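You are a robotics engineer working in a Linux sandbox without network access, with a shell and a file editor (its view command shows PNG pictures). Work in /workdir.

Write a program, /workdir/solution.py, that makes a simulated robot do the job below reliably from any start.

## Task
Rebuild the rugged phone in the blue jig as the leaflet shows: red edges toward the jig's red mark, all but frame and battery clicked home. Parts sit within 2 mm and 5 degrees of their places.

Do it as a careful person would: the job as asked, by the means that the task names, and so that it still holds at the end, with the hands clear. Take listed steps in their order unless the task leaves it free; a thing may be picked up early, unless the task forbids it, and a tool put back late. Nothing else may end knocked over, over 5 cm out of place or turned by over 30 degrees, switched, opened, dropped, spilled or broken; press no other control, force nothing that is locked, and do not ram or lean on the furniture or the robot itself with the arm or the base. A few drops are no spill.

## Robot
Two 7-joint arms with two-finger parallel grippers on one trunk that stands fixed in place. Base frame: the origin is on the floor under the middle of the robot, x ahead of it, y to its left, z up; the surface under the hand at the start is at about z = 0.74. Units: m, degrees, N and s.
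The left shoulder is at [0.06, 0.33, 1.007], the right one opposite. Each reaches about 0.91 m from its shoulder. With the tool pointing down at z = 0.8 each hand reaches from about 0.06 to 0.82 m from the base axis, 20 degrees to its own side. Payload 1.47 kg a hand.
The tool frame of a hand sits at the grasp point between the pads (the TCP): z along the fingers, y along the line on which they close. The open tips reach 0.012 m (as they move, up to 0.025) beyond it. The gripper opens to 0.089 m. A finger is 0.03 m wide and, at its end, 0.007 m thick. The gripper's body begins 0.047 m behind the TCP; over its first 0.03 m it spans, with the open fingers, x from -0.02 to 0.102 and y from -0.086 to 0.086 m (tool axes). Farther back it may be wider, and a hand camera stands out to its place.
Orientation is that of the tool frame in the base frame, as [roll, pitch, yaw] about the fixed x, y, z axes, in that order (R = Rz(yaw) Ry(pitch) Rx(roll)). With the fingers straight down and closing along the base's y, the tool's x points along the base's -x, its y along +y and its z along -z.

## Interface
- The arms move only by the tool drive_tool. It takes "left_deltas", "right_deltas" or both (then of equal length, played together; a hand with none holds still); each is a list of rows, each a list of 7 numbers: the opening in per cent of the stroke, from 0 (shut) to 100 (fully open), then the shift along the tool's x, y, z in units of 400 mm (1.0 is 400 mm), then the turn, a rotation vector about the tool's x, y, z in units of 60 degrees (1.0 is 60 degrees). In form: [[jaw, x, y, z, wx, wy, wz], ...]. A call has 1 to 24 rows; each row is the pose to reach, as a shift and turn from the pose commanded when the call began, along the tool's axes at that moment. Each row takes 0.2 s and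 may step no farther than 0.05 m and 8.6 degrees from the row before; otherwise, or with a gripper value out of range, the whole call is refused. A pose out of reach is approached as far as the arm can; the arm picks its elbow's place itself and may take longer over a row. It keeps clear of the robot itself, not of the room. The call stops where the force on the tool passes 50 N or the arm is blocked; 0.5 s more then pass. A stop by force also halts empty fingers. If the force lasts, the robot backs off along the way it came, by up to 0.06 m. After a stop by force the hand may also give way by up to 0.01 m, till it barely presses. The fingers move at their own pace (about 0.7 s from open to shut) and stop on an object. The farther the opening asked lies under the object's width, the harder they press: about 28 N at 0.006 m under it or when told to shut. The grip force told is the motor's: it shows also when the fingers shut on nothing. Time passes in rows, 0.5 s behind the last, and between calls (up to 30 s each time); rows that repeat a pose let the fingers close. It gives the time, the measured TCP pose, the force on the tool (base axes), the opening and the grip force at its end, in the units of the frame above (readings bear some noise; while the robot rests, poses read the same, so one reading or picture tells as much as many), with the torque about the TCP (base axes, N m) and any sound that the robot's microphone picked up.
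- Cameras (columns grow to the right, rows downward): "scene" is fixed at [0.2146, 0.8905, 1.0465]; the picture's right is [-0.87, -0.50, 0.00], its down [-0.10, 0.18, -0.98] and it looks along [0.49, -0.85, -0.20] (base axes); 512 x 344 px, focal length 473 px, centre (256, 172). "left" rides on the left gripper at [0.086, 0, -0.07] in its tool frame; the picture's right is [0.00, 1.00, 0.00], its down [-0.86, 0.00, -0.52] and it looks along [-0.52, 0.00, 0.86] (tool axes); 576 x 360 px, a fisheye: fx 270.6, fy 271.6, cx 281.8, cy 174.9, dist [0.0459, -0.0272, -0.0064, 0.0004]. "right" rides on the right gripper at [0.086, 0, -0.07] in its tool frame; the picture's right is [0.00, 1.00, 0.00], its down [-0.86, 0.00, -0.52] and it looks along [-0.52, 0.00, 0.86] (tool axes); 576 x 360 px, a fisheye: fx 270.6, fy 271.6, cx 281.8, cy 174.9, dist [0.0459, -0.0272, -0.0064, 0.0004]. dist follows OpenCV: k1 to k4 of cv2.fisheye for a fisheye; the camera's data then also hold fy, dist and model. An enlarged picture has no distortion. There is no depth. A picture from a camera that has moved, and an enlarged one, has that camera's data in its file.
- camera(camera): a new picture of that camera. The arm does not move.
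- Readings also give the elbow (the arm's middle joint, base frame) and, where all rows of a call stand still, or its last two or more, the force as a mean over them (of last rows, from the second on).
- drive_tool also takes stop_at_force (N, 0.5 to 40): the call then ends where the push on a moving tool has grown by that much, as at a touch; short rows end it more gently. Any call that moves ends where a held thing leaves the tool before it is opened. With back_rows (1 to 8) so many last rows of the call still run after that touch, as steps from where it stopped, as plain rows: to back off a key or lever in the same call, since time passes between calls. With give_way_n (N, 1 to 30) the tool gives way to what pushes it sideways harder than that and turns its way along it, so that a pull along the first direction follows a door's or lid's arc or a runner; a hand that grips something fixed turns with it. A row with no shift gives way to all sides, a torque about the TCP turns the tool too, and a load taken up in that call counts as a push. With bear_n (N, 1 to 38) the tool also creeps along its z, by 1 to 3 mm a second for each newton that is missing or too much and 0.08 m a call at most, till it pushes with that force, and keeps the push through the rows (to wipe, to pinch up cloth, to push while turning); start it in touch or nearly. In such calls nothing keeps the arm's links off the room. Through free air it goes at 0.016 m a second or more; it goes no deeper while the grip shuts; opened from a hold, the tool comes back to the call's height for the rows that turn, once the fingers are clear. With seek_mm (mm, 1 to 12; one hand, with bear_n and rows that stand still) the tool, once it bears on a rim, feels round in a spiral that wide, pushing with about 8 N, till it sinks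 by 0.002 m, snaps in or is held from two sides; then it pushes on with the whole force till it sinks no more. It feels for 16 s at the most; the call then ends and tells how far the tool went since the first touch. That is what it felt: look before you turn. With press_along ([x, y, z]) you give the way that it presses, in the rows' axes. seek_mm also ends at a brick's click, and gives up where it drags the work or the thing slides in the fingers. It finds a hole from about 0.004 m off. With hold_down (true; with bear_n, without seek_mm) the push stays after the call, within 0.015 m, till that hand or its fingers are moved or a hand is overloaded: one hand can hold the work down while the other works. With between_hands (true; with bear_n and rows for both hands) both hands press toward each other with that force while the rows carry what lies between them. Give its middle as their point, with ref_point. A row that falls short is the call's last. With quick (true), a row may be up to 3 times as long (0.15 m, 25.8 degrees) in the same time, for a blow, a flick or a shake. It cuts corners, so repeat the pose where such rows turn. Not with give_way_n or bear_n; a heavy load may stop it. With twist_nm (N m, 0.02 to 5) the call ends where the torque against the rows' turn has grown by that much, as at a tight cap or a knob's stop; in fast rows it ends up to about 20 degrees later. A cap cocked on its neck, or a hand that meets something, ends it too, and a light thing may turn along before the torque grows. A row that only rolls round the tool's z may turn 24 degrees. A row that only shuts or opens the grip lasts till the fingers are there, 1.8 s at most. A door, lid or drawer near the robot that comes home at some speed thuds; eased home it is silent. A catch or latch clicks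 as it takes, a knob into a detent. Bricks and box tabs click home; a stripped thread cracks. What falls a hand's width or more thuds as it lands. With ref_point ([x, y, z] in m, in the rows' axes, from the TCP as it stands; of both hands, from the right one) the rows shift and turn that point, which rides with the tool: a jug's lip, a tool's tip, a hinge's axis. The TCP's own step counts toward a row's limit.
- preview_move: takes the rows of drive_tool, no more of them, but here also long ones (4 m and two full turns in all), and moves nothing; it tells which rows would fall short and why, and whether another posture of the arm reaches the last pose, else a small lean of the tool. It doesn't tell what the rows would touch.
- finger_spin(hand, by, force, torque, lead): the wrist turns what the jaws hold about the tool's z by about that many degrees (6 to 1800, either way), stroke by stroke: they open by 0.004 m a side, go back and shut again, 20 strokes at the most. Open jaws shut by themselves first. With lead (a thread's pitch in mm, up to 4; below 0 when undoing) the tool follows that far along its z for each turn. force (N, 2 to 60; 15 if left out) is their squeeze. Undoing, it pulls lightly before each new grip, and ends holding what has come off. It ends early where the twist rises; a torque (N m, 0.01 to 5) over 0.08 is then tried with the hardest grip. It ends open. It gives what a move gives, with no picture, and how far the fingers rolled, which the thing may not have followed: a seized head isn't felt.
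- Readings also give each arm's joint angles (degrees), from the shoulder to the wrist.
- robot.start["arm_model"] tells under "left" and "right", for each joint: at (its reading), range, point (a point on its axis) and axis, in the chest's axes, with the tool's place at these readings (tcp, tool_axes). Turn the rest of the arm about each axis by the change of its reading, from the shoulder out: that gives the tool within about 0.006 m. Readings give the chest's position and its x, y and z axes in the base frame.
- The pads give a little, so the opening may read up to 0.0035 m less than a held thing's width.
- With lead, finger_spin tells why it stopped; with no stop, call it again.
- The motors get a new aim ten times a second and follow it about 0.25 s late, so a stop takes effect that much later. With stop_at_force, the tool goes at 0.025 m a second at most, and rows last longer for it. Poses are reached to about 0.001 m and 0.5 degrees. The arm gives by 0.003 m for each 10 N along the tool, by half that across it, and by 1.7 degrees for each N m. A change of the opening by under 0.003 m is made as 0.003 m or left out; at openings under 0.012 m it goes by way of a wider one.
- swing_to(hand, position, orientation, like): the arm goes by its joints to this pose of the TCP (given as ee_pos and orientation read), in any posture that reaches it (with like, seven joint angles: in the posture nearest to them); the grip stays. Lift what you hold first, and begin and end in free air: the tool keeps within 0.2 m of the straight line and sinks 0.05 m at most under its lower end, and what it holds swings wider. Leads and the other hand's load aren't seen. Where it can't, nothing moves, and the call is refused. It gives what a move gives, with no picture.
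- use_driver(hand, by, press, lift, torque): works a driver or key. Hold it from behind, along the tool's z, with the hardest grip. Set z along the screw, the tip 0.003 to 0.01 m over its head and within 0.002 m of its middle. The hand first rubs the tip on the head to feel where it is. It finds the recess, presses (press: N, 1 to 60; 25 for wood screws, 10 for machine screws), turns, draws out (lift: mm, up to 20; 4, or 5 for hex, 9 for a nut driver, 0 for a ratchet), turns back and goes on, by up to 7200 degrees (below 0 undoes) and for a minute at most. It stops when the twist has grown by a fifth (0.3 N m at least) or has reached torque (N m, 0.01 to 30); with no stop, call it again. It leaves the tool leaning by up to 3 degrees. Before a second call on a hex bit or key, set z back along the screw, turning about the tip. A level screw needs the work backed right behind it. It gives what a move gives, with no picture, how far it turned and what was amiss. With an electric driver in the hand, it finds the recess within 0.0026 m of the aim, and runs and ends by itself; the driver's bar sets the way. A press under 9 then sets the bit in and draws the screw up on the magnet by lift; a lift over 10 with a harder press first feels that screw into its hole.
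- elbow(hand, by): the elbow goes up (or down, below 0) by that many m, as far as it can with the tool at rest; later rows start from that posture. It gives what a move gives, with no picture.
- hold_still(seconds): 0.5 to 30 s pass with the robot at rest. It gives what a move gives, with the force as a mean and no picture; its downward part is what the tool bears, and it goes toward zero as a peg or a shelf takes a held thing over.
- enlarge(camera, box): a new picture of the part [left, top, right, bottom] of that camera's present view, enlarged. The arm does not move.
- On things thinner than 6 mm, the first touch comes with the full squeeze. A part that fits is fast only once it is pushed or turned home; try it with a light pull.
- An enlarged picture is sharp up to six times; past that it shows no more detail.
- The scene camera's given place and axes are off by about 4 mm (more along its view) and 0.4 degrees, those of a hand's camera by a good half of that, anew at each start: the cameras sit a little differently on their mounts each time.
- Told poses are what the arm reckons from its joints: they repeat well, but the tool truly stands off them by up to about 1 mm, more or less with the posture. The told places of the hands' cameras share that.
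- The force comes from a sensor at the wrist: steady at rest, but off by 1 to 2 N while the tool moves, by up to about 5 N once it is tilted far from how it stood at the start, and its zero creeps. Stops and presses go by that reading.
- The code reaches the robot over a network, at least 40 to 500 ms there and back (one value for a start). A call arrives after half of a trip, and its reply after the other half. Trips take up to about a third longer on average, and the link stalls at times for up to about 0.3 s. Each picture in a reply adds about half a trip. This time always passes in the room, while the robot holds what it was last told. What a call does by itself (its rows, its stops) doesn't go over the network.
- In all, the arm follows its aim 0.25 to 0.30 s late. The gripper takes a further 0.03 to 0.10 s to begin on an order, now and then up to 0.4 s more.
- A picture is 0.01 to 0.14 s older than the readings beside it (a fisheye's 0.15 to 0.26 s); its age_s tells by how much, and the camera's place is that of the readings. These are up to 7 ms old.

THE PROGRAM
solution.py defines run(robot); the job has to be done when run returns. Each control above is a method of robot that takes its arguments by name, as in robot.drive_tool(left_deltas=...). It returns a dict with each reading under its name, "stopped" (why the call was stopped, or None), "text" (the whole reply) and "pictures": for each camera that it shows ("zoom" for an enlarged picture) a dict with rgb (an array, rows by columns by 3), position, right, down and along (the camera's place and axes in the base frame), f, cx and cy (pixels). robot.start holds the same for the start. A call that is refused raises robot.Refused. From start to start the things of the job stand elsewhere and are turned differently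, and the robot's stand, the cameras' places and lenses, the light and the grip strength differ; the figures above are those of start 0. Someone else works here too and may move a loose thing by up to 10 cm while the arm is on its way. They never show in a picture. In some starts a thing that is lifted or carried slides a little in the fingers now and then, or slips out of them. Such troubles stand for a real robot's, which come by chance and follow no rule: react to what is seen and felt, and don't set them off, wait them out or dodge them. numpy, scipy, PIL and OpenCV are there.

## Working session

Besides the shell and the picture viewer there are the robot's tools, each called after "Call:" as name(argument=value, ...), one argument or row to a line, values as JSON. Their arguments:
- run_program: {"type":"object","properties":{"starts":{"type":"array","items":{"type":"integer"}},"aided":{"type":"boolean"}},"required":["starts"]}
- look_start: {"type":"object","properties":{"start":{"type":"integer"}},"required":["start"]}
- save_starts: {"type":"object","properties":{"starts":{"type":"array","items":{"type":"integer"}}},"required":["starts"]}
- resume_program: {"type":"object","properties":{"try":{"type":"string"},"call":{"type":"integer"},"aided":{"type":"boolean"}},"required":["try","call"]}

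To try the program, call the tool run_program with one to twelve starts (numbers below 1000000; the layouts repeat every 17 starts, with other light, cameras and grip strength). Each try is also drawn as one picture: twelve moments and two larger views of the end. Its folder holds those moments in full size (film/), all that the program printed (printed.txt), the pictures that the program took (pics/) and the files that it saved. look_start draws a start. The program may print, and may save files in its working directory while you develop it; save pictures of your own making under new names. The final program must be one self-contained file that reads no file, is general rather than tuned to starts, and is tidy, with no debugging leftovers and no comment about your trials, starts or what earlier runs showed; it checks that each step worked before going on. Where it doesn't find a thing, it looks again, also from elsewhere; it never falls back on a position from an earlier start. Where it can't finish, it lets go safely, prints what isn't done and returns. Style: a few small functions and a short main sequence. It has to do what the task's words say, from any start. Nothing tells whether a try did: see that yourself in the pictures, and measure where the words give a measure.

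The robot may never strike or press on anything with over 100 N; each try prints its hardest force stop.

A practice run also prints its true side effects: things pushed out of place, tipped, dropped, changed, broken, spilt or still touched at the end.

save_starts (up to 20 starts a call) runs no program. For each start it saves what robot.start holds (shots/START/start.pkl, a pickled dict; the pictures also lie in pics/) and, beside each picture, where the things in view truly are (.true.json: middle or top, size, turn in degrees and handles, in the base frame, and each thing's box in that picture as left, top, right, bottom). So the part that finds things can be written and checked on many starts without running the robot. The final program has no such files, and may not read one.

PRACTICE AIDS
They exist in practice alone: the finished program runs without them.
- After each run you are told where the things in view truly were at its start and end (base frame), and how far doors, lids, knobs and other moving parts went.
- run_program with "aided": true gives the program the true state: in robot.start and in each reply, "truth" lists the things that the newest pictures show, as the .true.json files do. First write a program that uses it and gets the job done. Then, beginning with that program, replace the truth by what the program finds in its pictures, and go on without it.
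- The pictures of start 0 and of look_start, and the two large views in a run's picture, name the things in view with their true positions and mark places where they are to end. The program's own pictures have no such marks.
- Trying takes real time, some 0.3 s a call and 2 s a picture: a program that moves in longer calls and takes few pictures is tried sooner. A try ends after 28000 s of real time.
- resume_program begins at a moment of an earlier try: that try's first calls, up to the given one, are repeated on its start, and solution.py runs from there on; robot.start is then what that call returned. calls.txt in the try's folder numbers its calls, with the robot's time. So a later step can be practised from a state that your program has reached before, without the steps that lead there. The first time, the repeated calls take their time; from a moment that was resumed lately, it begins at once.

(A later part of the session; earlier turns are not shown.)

```bash
cd /workdir/dev/src; cat a_geom.py b_shapes.py b_table.py
```

```text
"""Rebuilds the rugged phone with the left hand. Lengths are in mm, angles in degrees.

Every part has a model of its edges. The model is searched for in the hand camera's pictures, the part is
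gripped, lined up with its seat while it is in the hand, set down, and pressed until it is heard to snap.
A thing's own axes: x toward its red edge, z up from its underside.
The hand's axes: x toward its camera, y along the closing line, z up along the fingers.
"""
from dataclasses import dataclass, replace
from operator import itemgetter

import cv2
import numpy as np
from scipy.spatial.transform import Rotation

inv, first = np.linalg.inv, itemgetter(0)
UP = np.array([0.0, 0.0, 1.0])
TABLE = 740.0


class Trouble(Exception):
    """A step did not work out."""


# ---------------------------------------------------------------- geometry

def pose(place=(0, 0, 0), yaw=0.0, lean=0.0, roll=0.0):
    """A 4x4 pose; a positive lean raises the x axis."""
    m = np.eye(4)
    m[:3, :3] = Rotation.from_euler("ZYX", [yaw, -lean, roll], degrees=True).as_matrix()
    m[:3, 3] = place
    return m


def angles(m):
    """Yaw, lean and roll of a pose."""
    return Rotation.from_matrix(m[:3, :3]).as_euler("ZYX", degrees=True) * [1, -1, 1]


def apply(m, points):
    return np.asarray(points) @ m[:3, :3].T + m[:3, 3]


def shifted(m, by):
    return pose(by) @ m


def upright(m):
    return pose(m[:3, 3], angles(m)[0])


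def wrap(angle, period=360.0):
    return (angle + period / 2) % period - period / 2


# ---------------------------------------------------------------- models of the parts

@dataclass
class Shape:
    """Edge samples (place, outward normal, and whether only seen from that side) and solid boxes."""
    edges: np.ndarray
    boxes: np.ndarray

    def __add__(self, other):
        return Shape(np.vstack([self.edges, other.edges]), np.vstack([self.boxes, other.boxes]))

    def at(self, place):
        return Shape(self.edges + np.r_[place, 0, 0, 0, 0], self.boxes + np.asarray(place))


NOTHING = Shape(np.zeros((0, 7)), np.zeros((0, 2, 3)))


def mark(x, y, length, width, z, corner=0.0, facing=0):
    """A flat outline; a circle if the corner radius is half the length."""
    step = np.clip(max(length, width) / 40, 0.5, 2.0)
    if 2 * corner >= length == width:
        turn = np.linspace(0, 2 * np.pi, max(8, int(np.pi * length / step)), endpoint=False)
        normals = np.c_[np.cos(turn), np.sin(turn)]
        points = normals * length / 2
    else:
        points, normals = [], []
        for normal, out, side in (((1, 0), length, width), ((0, 1), width, length)):
            reach = max(0.0, side / 2 - corner - 0.6)
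            for along in np.linspace(-reach, reach, int(2 * reach / step) + 1):
                for sign in (1, -1):
                    normals.append(sign * np.array(normal))
                    points.append(normals[-1] * out / 2 + along * np.array(normal[::-1]))
    zero = np.zeros(len(points))
    return Shape(np.c_[np.add(points, (x, y)), zero + z, normals, zero, zero + facing], NOTHING.boxes)


def solid(x, y, length, width, low, high):
    box = [[x - length / 2, y - width / 2, low], [x + length / 2, y + width / 2, high]]
    return Shape(NOTHING.edges, np.array([box], float))


def block(x, y, length, width, low, high, corner=0.0, bevel=0.0):
    """A block or a cylinder: its top edge (of a bevelled one only the outline) and the foot that faces the camera."""
    inset = 0.6 * corner + bevel + 0.2
    return (mark(x, y, length - bevel, width - bevel, high - bevel / 2, corner, facing=-1 if bevel else 0)
            + mark(x, y, length - bevel, width - bevel, low + bevel / 2, corner, facing=1)
            + solid(x, y, length - inset, width - inset, low, high - bevel - 0.1))


def socket(x, y, length, width, z, is_round=False):
    """The low rim that takes a part of this size."""
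    corner = length if is_round else 0
    shape = (mark(x, y, length + 3.15, width + 3.15, z + 1.5, corner)
             + mark(x, y, length + 3.15, width + 3.15, z, corner, facing=1)
             + mark(x, y, length + 0.7, width + 0.7, z, corner, facing=-1))
    for sign in () if is_round else (1, -1):
        shape += solid(x + sign * (length / 2 + 0.9), y, 1.0, width + 2.8, z, z + 1.3)
        shape += solid(x, y + sign * (width / 2 + 0.9), length + 2.8, 1.0, z, z + 1.3)
    return shape


def disc(x, y, diameter, z):
    return mark(x, y, diameter, diameter, z, diameter)


def several(shapes):
    return sum(shapes, NOTHING)


def shield(width):
    """Its holes count threefold, as they alone tell it from a plain plate."""
    return block(0, 0, 18, width, 0, 4.2) + several(3 * [disc(x, y, 1.2, 4.2) for x in (-5, 0, 5) for y in (-3, 3)])


def camera_module(side, lens):
    return block(0, 0, side + 0.1, side + 0.1, 0, 5.8) + disc(0, 0, side - 2, 6) + disc(0, 0, side - 3.1, 6.8) + disc(0, 0, lens, 6.8)


JIG = (block(0, 0, 176.4, 83.7, -12.7, 0, 1, 0.6) + mark(79.5, 0, 5.8, 44.2, 4.8)
       + several(block(x, 0, 9.2, 48.2, 0, 4.5, 1, 0.6) for x in (-79.3, 79.3))
       + several(block(x, y, 10.4, 7.8, 0, 4.1, 1, 0.6) for x in (-67.3, 67.3) for y in (-34.3, 34.3)))
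FRAME = (block(0, 0, 148.3, 60.6, 0.4, 5.5, 7, 0.6) + mark(0, 0, 136.5, 50.3, 6) + mark(66, 0, 8.2, 44, 6)
         + mark(14.8, 1, 70, 8, 6) + several(solid(x, 0, 2.6, 54, 6, 9) for x in (-69.4, -40.5, 18.5, 69.4)))
LOGIC = (block(0, 0, 48.3, 50.2, 2, 3.2) + mark(22.75, 0, 2.8, 50.2, 3.2) + mark(-12, -11, 10, 14, 3.2) + mark(-12, 15, 10, 6, 3.2)
         + socket(13, -14, 14, 14, 3.2) + socket(13, 2.6, 10, 10, 3.2) + socket(13, 17, 13, 8, 3.2)
         + socket(-12, -11, 18, 20, 3.2) + socket(-12, 15, 18, 12, 3.2))
CHARGER = (block(0, 0, 26.3, 50.2, 2, 3.2) + mark(11.75, 0, 2.8, 50.2, 3.2) + block(-10.8, 4.3, 4.5, 4.5, 3.2, 4.4)
           + socket(0, -11, 16, 22, 3.2) + socket(0, 14, 10, 10, 3.2, True))
BATTERY = block(0, 0, 56.2, 50.3, 0, 9, 1, 0.6) + mark(25.1, 0, 6.2, 49.7, 9, 1)
SHELL = (block(0, 0, 148, 60.1, 0, 13.2, 7) + mark(71.2, 0, 4.6, 44, 13.2) + disc(57, 2.6, 7.5, 13.2) + disc(57, -14, 11.6, 13.2)
         + several(mark(6 * i - 23.4, 0, 2.5, 40, 13.2) for i in range(6))
         + several(mark(-46, y, 14, 11, 13.2) for y in (-7.5, 7.5))
         + socket(-46, 0, 24, 34, 13.2) + socket(57, -6, 20, 36, 13.2) + socket(26, 0, 13, 13, 13.2, True))
EARPIECE = block(0, 0, 13, 8, 0, 5.8) + mark(0, 0, 9, 4, 5.8)
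SPEAKER = block(0, 0, 16, 22.1, 0, 6.2, 0.5) + mark(0, 0, 11.2, 16.2, 6.2, 2)
MOTOR = block(0, 0, 10, 10, 0, 5.2, 5, 0.4) + disc(0, 0, 6.8, 5.2)
LENS_COVER = block(0, 0, 20.1, 36.1, 0, 4.1, 2) + several(disc(0, y, d, 4.1) for y in (-8.3, 8.3) for d in (10, 12.5))
SENSOR = block(0, 0, 13.1, 13.1, 0, 4.5, 7, 0.4) + disc(0, 0, 6.4, 4.5)
HATCH = block(0, 0, 24.1, 34.1, 0, 4, 2) + several(mark(x, 0, 1.7, 24.1, 4) for x in (-6, 0, 6))


@dataclass
class Part:
    """A thing to find; all but the jig also have a seat in the jig's axes and a way to be gripped."""
    name: str
    shape: Shape
    size: tuple           # along x, y and z
    tint: tuple           # brightness, redness and blueness of its middle against the table's
    period: float         # the turn after which it looks the same
    seat: tuple = (0, 0, 0)
    grip: float = 2.0     # height of the fingertips over its underside
    turn: float = 0.0     # the hand's heading against its x axis
    clicks: bool = True
    at: np.ndarray = None
    searches: int = 0     # how often the whole table was searched for it
    tried: list = None    # the ways in which it could not be taken since it was last held

    @property
    def radius(self):
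        return np.hypot(*self.size[:2]) / 2

    @property
    def long(self):
        """Too long to be gripped by its ends."""
        return self.size[0] > 80

    @property
    def rest(self):
        """How far over its seat it lies before it is pressed."""
        return 1.2 * self.clicks


ROUND = 1e-6


def parts():
    """The phone's parts in the leaflet's order."""
    return [
        Part("screen frame", FRAME, (148, 60, 6), (-5, 0, 2), 360, (0, 0, 0), 1, clicks=False),
        Part("logic board", LOGIC, (48, 50, 4.7), (-37, -11, 15), 360, (44, 0, 6.2), -0.7),
        Part("charging board", CHARGER, (26, 50, 4.7), (-27, -15, -2), 360, (-55, 0, 6.2), -0.7),
        Part("wide camera", camera_module(10, 4.3), (10, 10, 6), (-56, -4, 10), 90, (57, 2.6, 9.65), 1.2),
        Part("earpiece", EARPIECE, (13, 8, 5.8), (-37, 2, -7), 180, (57, 17, 9.55), 1.4, -90),
        Part("main camera", camera_module(14, 6), (14, 14, 6), (-52, -5, 10), 90, (57, -14, 9.65), 1.2, -90),
        Part("large shield", shield(20), (18, 20, 4.2), (10, -2, 4), 180, (32, -11, 9.6), 0.5),
        Part("small shield", shield(12), (18, 12, 4.2), (-16, 23, -23), 180, (32, 15, 9.6), 0.5),
        Part("vibration motor", MOTOR, (10, 10, 5.1), (-9, -13, 25), ROUND, (-55, 14, 9.7), 1),
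        Part("loudspeaker", SPEAKER, (16, 22, 6.2), (14, -2, 5), 180, (-55, -11, 9.9), 1.6, -90),
        Part("thick battery", BATTERY, (56, 50, 9), (14, -4, 8), 360, (-11, 0, 5.85), 3.8, clicks=False),
        Part("back shell", SHELL, (148, 60, 13.2), (-20, 4, -37), 360, (0, 0, 5.95), 5),
        Part("lens cover", LENS_COVER, (20, 36, 4.1), (-33, -4, 8), 180, (57, -6, 19.65), 0.4),
        Part("finger sensor", SENSOR, (13, 13, 4.5), (-29, -34, 7), ROUND, (26, 0, 19.35), 0.6),
        Part("card hatch", HATCH, (24, 34, 4), (-32, -4, 10), 180, (-46, 0, 19.65), 0.3),
    ]
```

```bash
cd /workdir/dev/src; cat c_view.py d_hand.py
```

```text
# ---------------------------------------------------------------- seeing

def tip_length(opening):
    """How far the fingertips reach beyond the grasp point."""
    return np.interp(opening, [0, 9.6, 17.7, 30.7, 45, 57.7, 70.7, 88.7], [24.1, 25, 25.2, 24.9, 23.6, 21.8, 18.4, 12.1])


def hand_boxes(opening):
    """The gripper as boxes in its own axes."""
    tip = -tip_length(opening)
    shape = solid(0, 0, 80, 172, 44, 80)
    for sign in (1, -1):
        for thickness, above_tip in ((7.5, -0.5), (15, 9), (45, 30)):
            shape += solid(0, sign * (opening / 2 + 0.3 + thickness / 2), 33, thickness, tip + above_tip, 47)
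    return shape.boxes


def hidden(eye, points, boxes):
    """Which points have a box between them and the eye."""
    ray = eye - points + 1e-9
    out = np.zeros(len(points), bool)
    for low, high in boxes:
        a, b = (low - points) / ray, (high - points) / ray
        out |= np.minimum(a, b).max(1).clip(0) < np.maximum(a, b).min(1).clip(None, 1)
    return out


class View:
    """An enlarged picture with the poses of its camera and of the hand."""

    def __init__(self, picture, hand, opening, mount):
        self.rgb = picture["rgb"]
        self.image = cv2.GaussianBlur(np.sqrt(self.rgb.astype(np.float32) * 255), (0, 0), 0.8)
        self.focal, self.centre = picture["f"], np.array([picture["cx"], picture["cy"]]) - 0.5
        self.hand, self.opening = hand, opening
        camera = pose(np.array(picture["position"]) * 1000)
        camera[:3, :3] = np.transpose([picture["right"], picture["down"], picture["along"]])
        self.camera = camera @ mount

    def pixels(self, points, nudge=np.eye(4)):
        seen = apply(inv(self.camera @ nudge), points)
        return self.centre + self.focal * seen[..., :2] / np.maximum(seen[..., 2:], 1)

    def sample(self, pixels):
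        pixels = pixels.astype(np.float32)
        return cv2.remap(self.image, pixels[..., 0], pixels[..., 1], cv2.INTER_LINEAR, borderMode=cv2.BORDER_REPLICATE)

    def margin(self, pixels):
        """How many pixels lie between these and the picture's border."""
        return np.minimum(pixels, np.array(self.rgb.shape[1::-1]) - 1 - pixels).min(-1)

    def visible(self, shape, at, others=()):
        """Which edge samples of a shape at this pose are in sight; others are (shape, pose) pairs in the way."""
        eye, points = self.camera[:3, 3], apply(at, shape.edges[:, :3])
        toward = ((apply(inv(at), eye) - shape.edges[:, :3]) * shape.edges[:, 3:6]).sum(1)
        good = (toward - 15) * shape.edges[:, 6] >= 0
        good &= self.margin(self.pixels(points)) > 8
        for boxes, m in [(hand_boxes(self.opening), self.hand), (shape.boxes, at)] + [(s.boxes, m) for s, m in others]:
            good[good] = ~hidden(apply(inv(m), eye), apply(inv(m), points[good]), boxes)
        return good


class Plan:
    """A picture laid on a level square around a middle, and the directions of its edges (as doubled angles)."""

    def __init__(self, view, middle, half, resolution):
        self.half, self.resolution = half, resolution
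        rows, columns = (np.indices((2 * half + 1,) * 2) - half) * resolution
        self.points = middle + np.dstack([columns, rows, 0 * rows])
        pixels = view.pixels(self.points)
        self.image = view.sample(pixels)
        dx, dy = (cv2.Sobel(self.image, cv2.CV_32F, *d, scale=0.125) for d in ((1, 0), (0, 1)))
        power = (dx * dx + dy * dy).sum(2)
        strength = (view.margin(pixels) > 4) / (0.6 * power + 0.6 * cv2.GaussianBlur(power, (0, 0), 1.5) + 12)
        tensor = np.dstack([(dx * dx - dy * dy).sum(2), 2 * (dx * dy).sum(2)]) * strength[..., None]
        self.edges = cv2.GaussianBlur(tensor.astype(np.float32), (0, 0), 0.7)

    def squares(self):
        """Each cell's squared distance from the middle."""
        return ((np.indices(self.image.shape[:2]) - self.half) ** 2).sum(0) * self.resolution ** 2

    def around(self, values, inner, outer):
        """The mean of these values over a ring round each cell."""
        reach = int(outer / self.resolution) + 1
        distance = np.hypot(*np.ogrid[-reach:reach + 1, -reach:reach + 1]) * self.resolution
        ring = np.float32((distance >= inner) & (distance <= outer))
        return cv2.filter2D(values.astype(np.float32), -1, ring / ring.sum())

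    def clutter(self, inner, outer):
        return self.around(np.linalg.norm(self.edges, axis=2), inner, outer)

    def off_colour(self, tint, white, inner, outer):
        """How far the colour round each cell lies from a tint; about 1 at the tolerance."""
        colour = self.around(100 * np.log((self.image + 1) / white), inner, outer)
        colour = colour @ np.float32([[1 / 3, 1, 0], [1 / 3, -1, -1], [1 / 3, 0, 1]])
        return np.linalg.norm((colour - tint) / (np.abs(tint) * [0.25, 0.4, 0.4] + [25, 7, 7]), axis=2)


def search(view, shape, guess, reach, turns, resolution, others=(), penalty=None, keep=1):
    """The best (score, pose) matches of a shape within reach of a guess and at these turns from it."""
    eye, middle = view.camera[:3, 3], guess[:3, 3] + UP * np.median(shape.edges[:, 2])
    size = int((np.linalg.norm(shape.edges[:, :2], axis=1).max() + np.ptp(shape.edges[:, 2])) / resolution) + 4
    span = int(reach / resolution)
    plan = Plan(view, middle, span + size, resolution)
    best, best_turn = np.full((2 * span + 1,) * 2, -1.0), np.zeros((2 * span + 1,) * 2)
    seen = shape.edges[view.visible(shape, guess, others)]
    for turn in turns:
        at = guess @ pose(yaw=turn)
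        edges = shape.edges[view.visible(shape, at, others)] if abs(turn) > 10 else seen
        rays = apply(at, edges[:, :3]) - eye
        cells = np.rint((eye + rays * (middle[2] - eye[2]) / rays[:, 2:] - middle) / resolution).astype(int)
        cells = cells.clip(-size, size) + size
        double = 2 * (np.arctan2(edges[:, 4], edges[:, 3]) + np.radians(angles(at)[0]))
        template = np.zeros((2 * size + 1, 2 * size + 1, 2), np.float32)
        np.add.at(template, (cells[:, 1], cells[:, 0]), np.c_[np.cos(double), np.sin(double)])
        score = cv2.matchTemplate(plan.edges, template, cv2.TM_CCORR) / max(len(edges), 30)
        best_turn[score > best] = turn
        best = np.maximum(best, score)
    if penalty:
        best -= penalty(plan)[size:-size, size:-size]
    found = []
    for _ in range(keep):
        row, column = np.unravel_index(best.argmax(), best.shape)
        offset = np.array([column - span, row - span, 0]) * resolution
        found.append((best[row, column], shifted(guess, offset) @ pose(yaw=best_turn[row, column])))
        cv2.circle(best, (int(column), int(row)), size // 2, -1.0, -1)
    return found


def nearest_edges(view, start, ahead, reach):
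    """The picture's edges across these short lines, within reach (pixels): places, normals and weights."""
    along = (ahead - start) / np.linalg.norm(ahead - start, axis=1, keepdims=True)
    normal = along[:, ::-1] * [1, -1]
    across = np.arange(-reach - 1, reach + 1.1, 0.5)
    grid = (start[:, None, None] + normal[:, None, None] * across[:, None, None]
            + along[:, None, None] * np.arange(-2, 3)[:, None])
    profile = view.sample(grid.reshape(len(start), -1, 2)).reshape(len(start), len(across), 5, 3).mean(2)
    slope = np.linalg.norm(profile[:, 2:] - profile[:, :-2], axis=2)
    before, here, after, across = slope[:, :-2], slope[:, 1:-1], slope[:, 2:], across[2:-2]
    merit = here * (here >= before) * (here > after) * np.exp(-(across / reach) ** 2)
    pick = np.arange(len(start)), merit.argmax(1)
    bend = np.minimum(before[pick] - 2 * here[pick] + after[pick], -1e-6)
    offset = across[pick[1]] + np.clip(0.25 * (before[pick] - after[pick]) / bend, -0.5, 0.5)
    return start + normal * offset[:, None], normal, np.clip(here[pick] / 6 - 0.3, 0, 1) * (merit[pick] > 0)


def nudge(values):
    return pose(values[:3], *values[3:])


def fit(views, shape, guess, doubt, others=(), reaches=(6, 4, 3, 2, 2)):
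    """Lays a shape on the pictures' edges.

    doubt tells how far x, y, z, yaw, lean and roll may lie from the guess; six more free the camera's mount.
    Returns the pose, the share of the samples that lie on an edge, and the correction of the mount.
    """
    seen = [(view, shape.edges[view.visible(shape, guess, others)]) for view in views]
    seen = [(view, edges) for view, edges in seen if len(edges) > 8]
    if not seen:
        return guess, 0.0, np.eye(4)
    values, free = np.zeros(12), len(doubt)

    def project(values, slide=0.0):
        at, mount = guess @ nudge(values[:6]), nudge(values[6:])
        return [view.pixels(apply(at, edges[:, :3] + slide * np.cross(UP, edges[:, 3:6])), mount) for view, edges in seen]

    for reach in reaches:
        lines = zip(seen, project(values), project(values, 0.1))
        place, normal, weight = map(np.concatenate, zip(*(nearest_edges(v, a, b, reach) for (v, _), a, b in lines)))
        now = np.vstack(project(values))
        slopes = np.transpose([((np.vstack(project(values + 0.01 * axis)) - now) * normal).sum(1) * 100
                               for axis in np.eye(12)[:free]])
        miss, change, prior = ((place - now) * normal).sum(1), np.zeros(free), 4 / np.square(doubt)
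        for _ in range(4):
            trust = weight / (1 + ((miss - slopes @ change) / (reach / 3)) ** 2)
            change = np.linalg.solve(slopes.T * trust @ slopes + np.diag(prior), slopes.T * trust @ miss - prior * values[:free])
        values[:free] += change
    tolerance = max(1.2, 0.2 * views[0].focal / np.linalg.norm((views[0].camera - guess)[:3, 3]))
    share = np.mean((weight > 0.2) & (abs(miss - slopes @ change) < tolerance))
    return guess @ nudge(values[:6]), share, nudge(values[6:])


# ---------------------------------------------------------------- moving

FLIP = np.diag([1.0, -1, -1, 1])
OPEN, CLEAR_HEIGHT, PAD_HALF = 89.0, 818.0, 15.3
SIDE_GIVE = 0.15  # mm for each N
SHOULDER = np.array([60.0, 330, 1007])
READY = dict(position=[0.4, 0.45, 1.03], orientation=[180, 0, 0], like=[-38, -24, 15, 129, 6, 74, -25])
LENS = np.array([86.0, 0, 70])
LENS_AXES = np.array([[0, -1, 0], [-0.857, 0, 0.515], [-0.515, 0, -0.857]])


def in_reach(goal):
    """Whether the left arm gets its hand to a pose with the elbow still bent."""
    shoulder = apply(inv(goal), SHOULDER)
    return np.hypot(np.hypot(*shoulder[:2]) - 76, shoulder[2] - 247) < 636


def unwound(heading):
    """A heading within half a turn of the middle of the wrist's range."""
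    return wrap(heading - 20) + 20


def raised(goal, height=CLEAR_HEIGHT):
    return shifted(goal, UP * max(0.0, height - goal[2, 3]))


class Hand:
    """One arm, moved by absolute poses, and its camera."""

    def __init__(self, robot, side):
        self.robot, self.side, self.snapped, self.mount = robot, side, False, np.eye(4)
        self.fisheye = robot.camera(camera=side)["pictures"][side]
        self.begin(robot.start)

    def begin(self, reply):
        """Goes on from the pose that this reply tells."""
        self.read(reply)
        self.aim, self.jaw = self.pose, self.opening
        self.heading = unwound(angles(self.pose)[0])

    def read(self, reply):
        self.reply = reply
        tool = pose(np.array(reply[self.side + "_ee_pos"]) * 1000)
        tool[:3, :3] = Rotation.from_euler("xyz", reply[self.side + "_orientation"], degrees=True).as_matrix()
        self.pose, self.opening = tool @ FLIP, reply[self.side + "_grip_width"] * 1000
        self.force = np.array(reply.get(self.side + "_mean force") or reply[self.side + "_force"])
        self.holds = reply[self.side + "_grasp_force"] > 5 and self.opening > 2
        self.flipped = reply[self.side + "_joint angles"][1] < 0
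        self.snapped |= any(line.startswith("heard") and "snap" in line for line in reply.get("text", "").splitlines())

    def move(self, goal=None, jaw=None, step=40.0, rest=0, **options):
        """Goes straight to a pose, in rows of this step. False if it was stopped or fell short."""
        goal = self.aim if goal is None else goal
        self.jaw = self.jaw if jaw is None else jaw
        start = np.r_[self.aim[:3, 3], self.heading, angles(self.aim)[1:]]
        way = np.r_[goal[:3, 3], angles(goal)] - start
        way[3] = wrap(way[3]) if abs(wrap(way[3])) < 15 else unwound(angles(goal)[0]) - self.heading
        count = int(max(1, np.linalg.norm(way[:3]) / step + 0.99, np.linalg.norm(way[3:]) / 7 + 0.99))
        stations = [start + way * min(1, (i + 1) / count) for i in range(count + rest)]
        for done in range(0, len(stations), 20):
            batch = stations[done:done + 20]
            rows = [self.row(pose(s[:3], *s[3:])) for s in batch]
            self.read(self.robot.drive_tool(**{self.side + "_deltas": rows}, **options))
            self.aim, self.heading = pose(batch[-1][:3], *batch[-1][3:]), batch[-1][3]
            if self.reply["stopped"] or "out of reach" in self.reply["text"]:
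                share = (self.pose[:3, 3] - start[:3]) @ way[:3] / max(way[:3] @ way[:3], 1e-6)
                end = start + way * np.clip(share, 0, 1)
                self.aim, self.heading = pose(end[:3], *end[3:]), end[3]
                if "stop_at_force" not in options:
                    self.settle(0)
                return False
        if rest and abs(self.force[2]) < 3:
            self.settle(0.5)
        return True

    def settle(self, play):
        """Takes the measured pose as the commanded one, but for this much play."""
        turns = angles(self.pose) + np.clip(wrap(angles(self.aim) - angles(self.pose)), -0.7 * play, 0.7 * play)
        self.heading += wrap(turns[0] - self.heading)
        self.aim = pose(self.pose[:3, 3] + np.clip((self.aim - self.pose)[:3, 3], -play, play), *turns)

    def lengthwise(self, at):
        """The turn, 0 or 180, that lays the pads along a thing's x axis with the lesser roll of the wrist."""
        return 180 * (abs(wrap(self.heading - angles(at)[0])) > 135)

    def travel(self, goal, jaw=None, height=CLEAR_HEIGHT, **options):
        """Rises clear of the work and goes across to a pose, or to above it."""
        risen = self.aim[2, 3] > height - 1 or self.move(raised(self.aim, height), step=15)
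        if not (risen and self.move(raised(goal, height), jaw, rest=3, **options)):
            raise Trouble("the hand was stopped on its way")

    def lower(self, goal, beyond=0.0):
        """Goes down to a pose, then slowly this much beyond it. True if it met something."""
        near = shifted(goal, UP * (4 if beyond else 0))
        if self.aim[2, 3] > near[2, 3] and not self.move(near, step=4, rest=0 if beyond else 2, stop_at_force=4):
            return True
        return bool(beyond) and not self.move(shifted(goal, -UP * beyond), step=1, stop_at_force=2.5)

    def push(self, most):
        """Pushes straight down from a touch, steering against sideways forces, till a snap or this force."""
        start, zero, drift = self.pose, self.force, np.zeros(3)
        for _ in range(25):
            load = self.force - zero
            if self.snapped or load[2] > most:
                break
            side = (SIDE_GIVE * load + (start - self.pose)[:3, 3]) * [1, 1, 0]
            drift += 0.35 * side
            if not self.move(shifted(self.aim, 0.8 * side + drift - UP * np.clip(0.3 * (most + 1 - load[2]), 0.5, 1.6)), rest=3):
                break
        self.move(start, step=5)

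    def row(self, goal):
        delta = inv(self.aim @ FLIP) @ goal @ FLIP
        turn = Rotation.from_matrix(delta[:3, :3]).as_rotvec(degrees=True)
        return [float(v) for v in (np.clip(self.jaw / 0.89, 0, 100), *(delta[:3, 3] / 400), *(turn / 60))]

    def look(self, place, radius):
        """An enlarged picture of what lies within this radius of a place."""
        x, y, z = ray = LENS_AXES @ (apply(inv(self.pose), place) - LENS)
        eye = self.fisheye
        scale = eye["f"] * np.arctan2(np.hypot(x, y), z) / max(np.hypot(x, y), 1e-6)
        size = np.array(eye["rgb"].shape[1::-1])
        half = np.clip(eye["f"] * np.arctan2(radius, np.linalg.norm(ray)), 45, size[1] / 2)
        middle = np.clip([eye["cx"] + scale * x, eye["cy"] + scale * y], half, size - half)
        box = [int(v) for v in (*(middle - half), *(middle + half))]
        picture = self.robot.enlarge(camera=self.side, box=box)["pictures"]["zoom"]
        return View(picture, self.pose, self.opening, self.mount)
```

```bash
cd /workdir/dev/src; cat e_find.py
```

```text
# ---------------------------------------------------------------- finding

SURVEY = [(x, y) for i, x in enumerate((330, 500, 670, 840)) for y in (505, 340, 175, 10)[::(-1) ** i]]
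WORK_DEPTH = 272.0  # from the jig to just before the leaflet
ASIDE = 55.0  # of the two pictures that tell heights
LEVEL = [pose()]
TILTS = LEVEL + [pose(-UP * tilt / 6.5, 0, tilt * np.cos(way), tilt * np.sin(way))
                 for tilt in (12, 24) for way in np.radians(range(0, 360, 720 // tilt))]


def shows_red(view, part, at):
    """Whether there is a red edge where a part at this pose has its own."""
    strip = np.mgrid[0.36:0.55:24j, -0.25:0.25:9j, 1:2].T[0] * part.size
    colour = np.log(view.sample(view.pixels(apply(at, strip))) + 1)
    return (colour[..., 0] - colour[..., 1]).mean(0).max() > 0.2


def recognise(view, white, part, guess, reach, keep=1):
    """Matches of a part at any turn, by its edges, its colours and the plain ground around it."""
    resolution = np.clip(part.radius / 45, 0.33, 1.2) * (1.6 if reach > 50 else 1)
    step = np.degrees(2 * resolution / part.radius)

    def penalty(plan):
        own = plan.off_colour(part.tint, white, 0, 0.4 * min(part.size[:2]))
        ring = part.radius + 3, part.radius + 9
        ground = 0.1 * np.clip(plan.off_colour((-3, -2, 3), white, *ring) - 0.7, 0, 1) + 0.4 * plan.clutter(*ring)
        return 0.3 * np.clip(own - 0.7, 0, 1.5) + ground * (part.radius < 25)

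    def red_end_first(score, at):
        ends = [end for end in (at, at @ pose(yaw=180)) if shows_red(view, part, end)]
        return (score, ends[0]) if ends else (score - 0.12, at)

    turns = np.arange(-part.period / 2, part.period / 2, step)
    matches = search(view, part.shape, guess, reach, turns, resolution, penalty=penalty, keep=keep)
    return [red_end_first(*match) for match in matches] if part.period == 360 else matches


def measure(view, shape, guess, reach, swing, doubt, others=(), tilts=(), enough=0.62):
    """The exact pose of a shape within this reach and swing of a guess, or near one of these tilts; None if not there."""
    radius = np.linalg.norm(shape.edges[:, :2], axis=1).max()
    resolution = np.clip(radius / 150, 0.25, 0.4)
    turns = np.linspace(-swing, swing, 2 * int(np.radians(swing) * radius / resolution / 2) + 1) if swing > 1 else [0]

    def match(guess, doubt, reaches):
        score, start = search(view, shape, guess, reach, turns, resolution, others, lambda plan: 0.003 * plan.squares())[0]
        at, share, _ = fit([view], shape, start, doubt, others, reaches)
        return share, score, at

    share, score, at = match(guess, doubt, (6, 4, 3, 2, 2))
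    if share < 0.85 and tilts:
        askew = max((match(guess @ tilt, (3, 3, 2.5, 2, 4, 4), (12, 9, 6, 4, 3, 2)) for tilt in tilts), key=first)
        if askew[0] > share + 0.12:
            share, score, at = askew
    return at if share > 0.4 and share + score > enough else None


def obstacles(views, part):
    """Points on the edges round a part, in its axes, from two pictures taken from either side of it."""
    cell, steps, eye = 0.4, np.arange(-20, 21), views[0].camera[:3, 3]
    plans = [Plan(view, part.at[:3, 3] + UP * part.size[2], int((part.radius + 27) / cell), cell) for view in views]
    one, other = (plan.image - cv2.GaussianBlur(plan.image, (0, 0), 3) for plan in plans)
    unlike = np.array([cv2.blur(abs(one - np.roll(other, step, (0, 1))).sum(2), (5, 5)) for step in steps])
    sure = (np.linalg.norm(plans[0].edges, axis=2) > T1) & (unlike.min(0) < T2 * np.median(unlike, axis=0))
    points = plans[0].points[sure]
    points = apply(inv(part.at), points + (eye - points) * steps[unlike.argmin(0)[sure], None] * cell / (2 * ASIDE))
    own = (abs(points[:, :2]) < np.divide(part.size[:2], 2) + 2.5).all(1)
    return points[~own] + UP * (part.size[2] - np.percentile(points[own, 2], 60) if own.any() else 0)
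T1,T2=0.35,0.55

class Bench:
    """The working hand and what it knows of the table."""

    def __init__(self, robot):
        Hand(robot, "right").move(pose((300, -300, 1060), 180))
        self.hand = Hand(robot, "left")
        self.jig = Part("jig", JIG, (176, 83, 0), (-8, -29, 26), 360)
        self.built = JIG
        self.views, self.white, self.heights, self.lie = {}, None, {}, 90.0

    def overhead(self, place, radius, aside=0.0):
        """A picture from as nearly straight above a place as the arm gets, or from this far aside along x and y."""
        low, high = np.add((350, 0), abs(aside)), np.subtract((620, 600), abs(aside))
        self.hand.travel(pose((*np.clip((place[0] + radius / 2 - 38, place[1]), low, high) + aside, 990), 0, 31), OPEN)
        return self.hand.look(place, radius)

    def survey(self, offset):
        self.views = {(x, y): self.overhead((x, y, TABLE + 10), 110) for x, y in np.add(SURVEY, offset)}
        self.white = np.median([np.median(view.image, axis=(0, 1)) for view in self.views.values()], axis=0)

    def likely(self, part):
        """The poses in the work area at which the survey shows something like a part."""
        height = TABLE + (12.5 if part is self.jig else 0 if part.long else 11)
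        yaw = self.lie if part.period == ROUND else 90
        depth = np.inf if part is self.jig else self.jig.at[0, 3] + WORK_DEPTH
        matches = [match for spot, view in self.views.items() if spot[0] - 90 < depth
                   for match in recognise(view, self.white, part, pose((*spot, height), yaw), 90, keep=3) if match[1][0, 3] < depth]
        matches.sort(key=first, reverse=True)
        poses = []
        for score, at in matches:
            if score > matches[0][0] - 0.15 and all(np.linalg.norm((at - other)[:2, 3]) > 20 for other in poses):
                poses.append(at)
        return poses[:5]

    def inspect(self, part, guesses, reach=30):
        """The best (score, pose) of a part in close looks at these guesses."""
        matches = [recognise(self.overhead(at[:3, 3], part.radius + reach + 5), self.white, part, at, reach)[0] for at in guesses]
        return max(matches, key=first, default=(0, None))

    def locate(self, part):
        """Finds a part where it was or where the last survey shows it, else by a new survey from other places."""
        known = part.at is not None
        score, at = self.inspect(part, [part.at], 45) if known else self.inspect(part, self.likely(part))
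        if score < 0.53:
            self.survey((0, 45, -45)[part.searches % 3])
            part.searches += 1
            score, at = max((max(score + 0.15, 0.48) if known else score, at), self.inspect(part, self.likely(part)), key=first)
        if score < 0.45:
            raise Trouble("it was not found")
        if part.period == 180 and not known:
            self.lie = angles(at)[0]  # round parts are taken to lie like their neighbours
        part.at = at

    def obstacles(self, part):
        """Points, in a part's axes, on the edges round it that stand higher than its underside, by two pictures."""
        reach, aside, cell = part.radius + 36, 55, 0.4
        views = [self.overhead(part.at[:3, 3], reach, side) for side in (-aside, aside)]
        return raised_edges(views, self.white, part, reach, aside, cell)

    def level(self):
        """Sets the jig's height by its end bar; the arm tells another height once its shoulder has flipped."""
        hand, jig = self.hand, self.jig
        if hand.flipped not in self.heights and not hand.holds:
            bar, back = replace(jig, at=jig.at @ pose((94, 0, 0)), size=(0, 0, 5)), hand.aim
            feel_height(hand, bar, Grip(hand.lengthwise(jig.at)))
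            if not self.heights or abs(bar.at[2, 3] - jig.at[2, 3]) < 3.2:
                jig.at[2, 3] = self.heights[hand.flipped] = bar.at[2, 3]
            hand.travel(back)
        jig.at[2, 3] = self.heights.get(hand.flipped, jig.at[2, 3])

    def ground(self, at):
        """This pose, let down on what lies under it."""
        place, boxes = apply(inv(self.jig.at), at[:3, 3])[:2], self.built.boxes
        under = ((boxes[:, 0, :2] <= place) & (place <= boxes[:, 1, :2])).all(1)
        return pose((*at[:2, 3], self.jig.at[2, 3] + boxes[under, 1, 2].max(initial=-8)), angles(at)[0])

    def free_spot(self):
        """The emptiest place on the table in front of the jig."""
        middle = np.array([self.jig.at[0, 3] - 135, self.jig.at[1, 3], TABLE])
        clutter = Plan(self.overhead(middle, 120), middle, 110, 1.0).clutter(0, 55)[55:-55, 85:-85]
        row, column = np.unravel_index(clutter.argmin(), clutter.shape)
        return middle + [column - 25, row - 55, 0]

    def calibrate(self):
        """Finds the jig by sight and touch, and the camera's mount by looking at it from four sides."""
        hand, jig, views = self.hand, self.jig, []
        hand.move(raised(hand.aim, 950), step=15)
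        hand.begin(hand.robot.swing_to(hand=hand.side, **READY))
        self.heights.clear()
        self.locate(jig)
        for turn in (90, 0, -90, -180):
            hand.travel(shifted(jig.at, UP * 100) @ pose(yaw=turn), OPEN)
            views.append(hand.look(jig.at[:3, 3], jig.radius))
        seen = np.array([search(view, JIG, jig.at, 10, np.arange(-2, 2.1, 0.5), 0.5)[0][1] for view in views])
        jig.at = pose((*seen[:, :2, 3].mean(0), jig.at[2, 3]), np.mean([angles(at)[0] for at in seen]))
        self.level()
        rough = pose(np.mean([view.camera[:3, :3].T @ (jig.at - at)[:3, 3] for view, at in zip(views, seen)], axis=0))
        for view in views:
            view.camera = view.camera @ rough
        jig.at, share, fine = fit(views, JIG, jig.at, (2, 2, 0.05, 1, 0.02, 0.02, 2, 2, 2, 0.4, 0.4, 0.4), reaches=(8, 6, 4, 3, 3))
        if share < 0.3:
            raise Trouble("the jig could not be measured")
        hand.mount = rough @ fine
        for view in self.views.values():
            view.camera = view.camera @ hand.mount
```

```bash
cd /workdir/dev/src; cat f_work.py
```

```text
# ---------------------------------------------------------------- handling

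PLAY = 5.0  # how much wider than a part the fingers open


@dataclass
class Grip:
    """The hand's heading against a thing's x axis, its lean, and its shift along the pads."""
    turn: float
    lean: float = 0.0
    shift: float = 0.0


def over(at, grip, opening, height):
    """The hand's pose with the lowest edge of its fingertips at this height over a thing's underside."""
    return at @ pose(UP * height, grip.turn, grip.lean) @ pose((PAD_HALF if grip.lean else grip.shift, 0, tip_length(opening)))


def feel_height(hand, part, grip, opening=0.0):
    """Touches a part's top, and corrects its height by that."""
    top = over(part.at, grip, opening, part.size[2])
    hand.travel(top, opening, stop_at_force=14)
    if not hand.lower(top, beyond=16):
        raise Trouble("its top was not felt")
    part.at = shifted(part.at, UP * (hand.pose[2, 3] - top[2, 3]))


def width_of(part, turn):
    return part.size[0 if round(turn / 90) % 2 else 1]


def sight(bench, part, grip, tilts):
    """A loose part's exact pose, by a touch and a look from just above."""
    hand, opening = bench.hand, width_of(part, grip.turn) + 14
    feel_height(hand, part, grip)
    bench.level()
    hand.move(over(part.at, grip, opening, part.size[2] + 12))
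    hand.move(jaw=opening, rest=4)
    view = hand.look(part.at[:3, 3] + UP * part.size[2] / 2, part.radius + 10)
    doubt = (1, 1, 0.1, min(2, part.period), 0.1, 0.1)
    at = measure(view, part.shape, part.at, 8, min(6, part.period / 2), doubt, tilts=tilts, enough=1.05)
    if at is None:
        raise Trouble("it is not where it was seen")
    part.at = upright(at)
    return at


def pick(bench, part, grip, tilts=()):
    """Grips and lifts a part that lies level or near one of these tilts; returns its pose in the hand."""
    hand, width = bench.hand, width_of(part, grip.turn)
    at = sight(bench, part, grip, tilts)
    deep = over(at, grip, width, part.grip - (2 if grip.lean or tilts else 0))
    shallow = over(at, grip, width, part.grip + 2.4 + 5 * np.linalg.norm(at[:2, 2]))
    hand.move(over(at, grip, width, part.size[2] + 12), width + PLAY, rest=3)
    if hand.lower(deep) and hand.pose[2, 3] > shallow[2, 3]:
        raise Trouble("the fingers met something")
    hand.move(raised(hand.aim, hand.pose[2, 3] - 0.5), width - 7, rest=4)
    held = inv(hand.pose) @ at
    if abs(hand.opening - width) > 1.8 or not hand.move(shifted(hand.aim, UP * 12), step=4, stop_at_force=15):
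        raise Trouble("it was not gripped")
    part.tried = []
    return pose(held[:3, 3] * [1, 0, 1], 0, -grip.lean) @ pose(yaw=-grip.turn)


def check_hold(hand):
    if not hand.holds:
        raise Trouble("it slipped from the fingers")


def carry(bench, part, held, goal):
    """Takes a held part to above a pose, keeping low till it nears the phone; returns the hand's pose for that."""
    hand, there = bench.hand, goal @ inv(held)
    path = np.linspace((hand.aim @ held)[:3, 3], goal[:3, 3], 20)
    near = (abs(apply(inv(bench.jig.at), path))[:, :2] < np.add((94, 50), part.radius)).all(1)
    low_way = (path[max(0, near.argmax() - 1)] - path[0]) * [1, 1, 0]
    floor = bench.jig.at[2, 3] + (there - goal)[2, 3]
    try:
        hand.travel(pose(hand.aim[:3, 3] + low_way, hand.heading, angles(there)[1]), height=floor + 12.5, step=12)
        hand.travel(there, height=floor + max(15, bench.built.boxes[:, 1, 2].max() + 8), step=12)
        check_hold(hand)
    finally:
        part.at = bench.ground(hand.pose @ held)
    return pose(there[:3, 3], *angles(there)[:2])


def let_go(hand, rise=14.0):
    hand.move(jaw=max(hand.opening, hand.jaw) + 4.5, rest=3)
    hand.move(shifted(hand.aim, UP * rise), step=5, rest=2)


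def within_reach(part, grip):
    return in_reach(raised(over(part.at, grip, 0, part.size[2])))


def drag(bench, part, grip, way):
    """Slides a part this way with the fingertips on its top."""
    hand = bench.hand
    feel_height(hand, part, grip, opening=24 * part.long)
    start = hand.aim
    hand.move(shifted(start, -UP * 3), step=1)
    hand.move(shifted(hand.aim, way), step=4)
    part.at = shifted(part.at, (hand.pose - start)[:3, 3] * [1, 1, 0])
    hand.move(shifted(hand.aim, UP * 15), step=5, rest=1)


def stage(bench, part, grip):
    """Sets a part down on a free spot near the robot."""
    spot = pose(bench.free_spot(), angles(part.at if grip.lean else bench.jig.at)[0])
    held = pick(bench, part, grip, TILTS)
    bench.hand.lower(shifted(carry(bench, part, held, spot), UP * 2), beyond=8)
    let_go(bench.hand)
    part.at = spot


def turn_toward(part, direction):
    """The square turn of the grip that heads most nearly this way."""
    return 90 * round(wrap(np.degrees(np.arctan2(direction[1], direction[0])) - angles(part.at)[0]) / 90)


def bring_near(bench, part):
    """Fetches a part with a leaning hand to where the upright hand reaches it."""
    if part.long:
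        way = np.zeros(3)
        while not within_reach(replace(part, at=shifted(part.at, way * 0.8)), Grip(0)):
            way[0] -= 5
        drag(bench, part, Grip(-angles(part.at)[0], 30), way)
    else:
        grips = [Grip(turn_toward(part, part.at[:3, 3] - SHOULDER), lean) for lean in (20, 26, 32, 38, 44)]
        stage(bench, part, next((grip for grip in grips if within_reach(part, grip)), grips[-1]))


def crowding(obstacles, grip, length, width):
    """How much of the obstacles reaches into a rectangle under a grip, which widens upward as the fingers do."""
    x, y, z = apply(pose((-grip.shift, 0, 0)) @ pose(yaw=-grip.turn), obstacles).T
    return np.clip(np.minimum(length / 2 - abs(x), width / 2 + 0.45 * z - abs(y)) + 1, 0, 3).sum() / 20


def shove(bench, part, grip):
    sight(bench, part, grip, TILTS)
    drag(bench, part, grip, (part.at @ pose(yaw=grip.turn))[:3, 0] * np.sign(grip.shift) * 22)


def loosen(bench, part):
    """Moves a part to where it can be gripped as usual, in the way that has the most room; True if there was need."""
    obstacles, ways = bench.obstacles(part), []
    for turn in (best_turn(bench, part, part.turn + quarter) for quarter in (0, 90)):
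        width, length = width_of(part, turn), width_of(part, turn + 90)
        for shift in (0, -11.5, 11.5):
            grip = Grip(turn, shift=shift)
            cost = crowding(obstacles, grip, 2 * PAD_HALF, width + PLAY + 14)
            if not ways:
                ways.append((cost, None, grip))
            if width < 80:
                ways.append((cost + 4 + abs(shift) / 6, stage, grip))
            if shift:
                ways.append((crowding(obstacles, Grip(turn, shift=np.sign(shift) * (length / 2 + 18)), 36, width + 3) + 15, shove, grip))
    _, way, grip = min(ways, key=lambda way: way[0] + 12 * part.tried.count(way[1:]))
    part.tried.append((way, grip))
    if way:
        way(bench, part, grip)
    return bool(way)


def compare(bench, part, guess, reach, doubt=(1, 1, 0.1, 2, 0.3, 0.3)):
    """A part's pose (None if it is not seen) and its seat's, both from one picture."""
    seat = bench.jig.at @ pose(part.seat)
    view = bench.hand.look((seat[:3, 3] + guess[:3, 3]) / 2 + UP * part.size[2] / 2, part.radius + 20)
    swing, tilts = min(2 * doubt[3], part.period / 2), LEVEL if part.radius > 18 else ()
    at = measure(view, part.shape, guess, reach, swing, doubt, [(bench.built, bench.jig.at)], tilts)
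    cover = [(part.shape, guess if at is None else at)]
    jig = measure(view, bench.built, bench.jig.at, 3, 0, (1, 1, 0.1, 0.2, 0.05, 0.05), cover)
    return at, seat if jig is None else jig @ pose(part.seat)


def miss(part, at, seat):
    """The level move that takes a part to its seat, and the farthest that any of its edges has to go."""
    turn = wrap(angles(seat)[0] - angles(at)[0], part.period)
    move = pose(seat[:3, 3] * [1, 1, 0], turn) @ pose(-at[:3, 3] * [1, 1, 0])
    return move, np.linalg.norm((seat - at)[:2, 3]) + abs(np.radians(turn)) * part.size[0] / 2


def place(bench, part, held):
    """Lines a held part up over its seat, sets it down, corrects what is still amiss, and lets go."""
    hand, seat = bench.hand, bench.jig.at @ pose(part.seat)
    hand.lower(shifted(carry(bench, part, held, shifted(seat, UP * part.rest)), UP * 8))
    bench.level()
    for touches in range(5):
        check_hold(hand)
        at, seat = compare(bench, part, hand.pose @ held, 6, (1, 1, 0.1, 0.4, 0.3, 0.3))
        at = hand.pose @ held if at is None else at
        held, gap = inv(hand.pose) @ at, (at - seat)[2, 3] - part.rest
        move, distance = miss(part, at, seat)
        if touches and (distance + max(gap, 0) / 2 < 1 or touches == 4):
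            break
        home = move @ pose(hand.pose[:3, 3] - UP * gap, angles(hand.pose)[0])
        if touches:
            hand.move(shifted(hand.aim, UP * 3))
        hand.move(raised(home, hand.aim[2, 3]), rest=3)
        hand.lower(home, beyond=4)
    let_go(hand)
    part.at = shifted(seat, UP * part.rest)


def press(bench, part):
    """Presses a part that lies on its seat with shut fingertips until it is home."""
    hand = bench.hand
    hand.move(jaw=hand.jaw + 10, rest=3)
    at, seat = compare(bench, part, part.at, 6)
    if at is not None and miss(part, at, seat)[1] > 2 and not hand.snapped:
        part.at = upright(at)
        raise Trouble("it lies beside its seat")
    top = over(seat, Grip(hand.lengthwise(seat)), 0, part.size[2] + part.rest)
    hand.move(shifted(top, UP * 12), jaw=0, rest=4)
    hand.lower(top, beyond=5)
    level = -3 < hand.pose[2, 3] - top[2, 3] < 1 + part.clicks
    if part.clicks and level:
        hand.push(46)
    hand.move(shifted(top, UP * 14), step=5, rest=1)
    if not (hand.snapped if part.clicks else level):
        raise Trouble("it did not go home")


def best_turn(bench, part, turn):
    """This turn of the grip or the opposite one: that which suits the wrist and keeps the camera toward the jig."""
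    def cost(turn):
        grip = part.at @ pose(yaw=turn)
        strain = max(0, abs(unwound(angles(grip)[0]) - 20) - 125)
        return np.linalg.norm(apply(grip, LENS)[:2] - bench.jig.at[:2, 3]) + 30 * strain

    return min(turn, turn + 180, key=cost)


def fetch(bench, part):
    """Finds and picks a part; one that is out of reach or hemmed in is moved first."""
    bench.locate(part)
    if not within_reach(part, Grip(part.turn)):
        bring_near(bench, part)
        bench.locate(part)
    if part.tried is None:
        part.tried = []
    else:
        for _ in range(3):
            if not loosen(bench, part):
                break
            bench.locate(part)
    return pick(bench, part, Grip(best_turn(bench, part, part.turn)))


def install(bench, part):
    held = fetch(bench, part)
    bench.hand.snapped = False
    place(bench, part, held)
    press(bench, part)
    bench.built += part.shape.at(part.seat)


def persist(bench, part, step):
    """Repeats a step till it works; what is in the hand after a failure is set down."""
    hand = bench.hand
    for _ in range(14):
        try:
            return step()
        except Trouble as trouble:
            print(f"{part.name}: {trouble}")
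            if hand.holds:
                hand.lower(shifted(hand.aim, -UP * 4), beyond=70)
                let_go(hand)
            if part.searches > 6:
                break
    raise Trouble(f"no way was found to deal with the {part.name}")


def run(robot):
    bench, todo = Bench(robot), parts()
    try:
        persist(bench, bench.jig, bench.calibrate)
        while todo:
            persist(bench, todo[0], lambda: install(bench, todo[0]))
            todo.pop(0)
    except (Trouble, robot.Refused) as trouble:
        print(f"Stopped: {trouble}. Not fitted: {', '.join(part.name for part in todo)}.")
    bench.hand.move(raised(bench.hand.aim), step=15)
    bench.hand.move(pose((400, 400, 1000)), OPEN)
```

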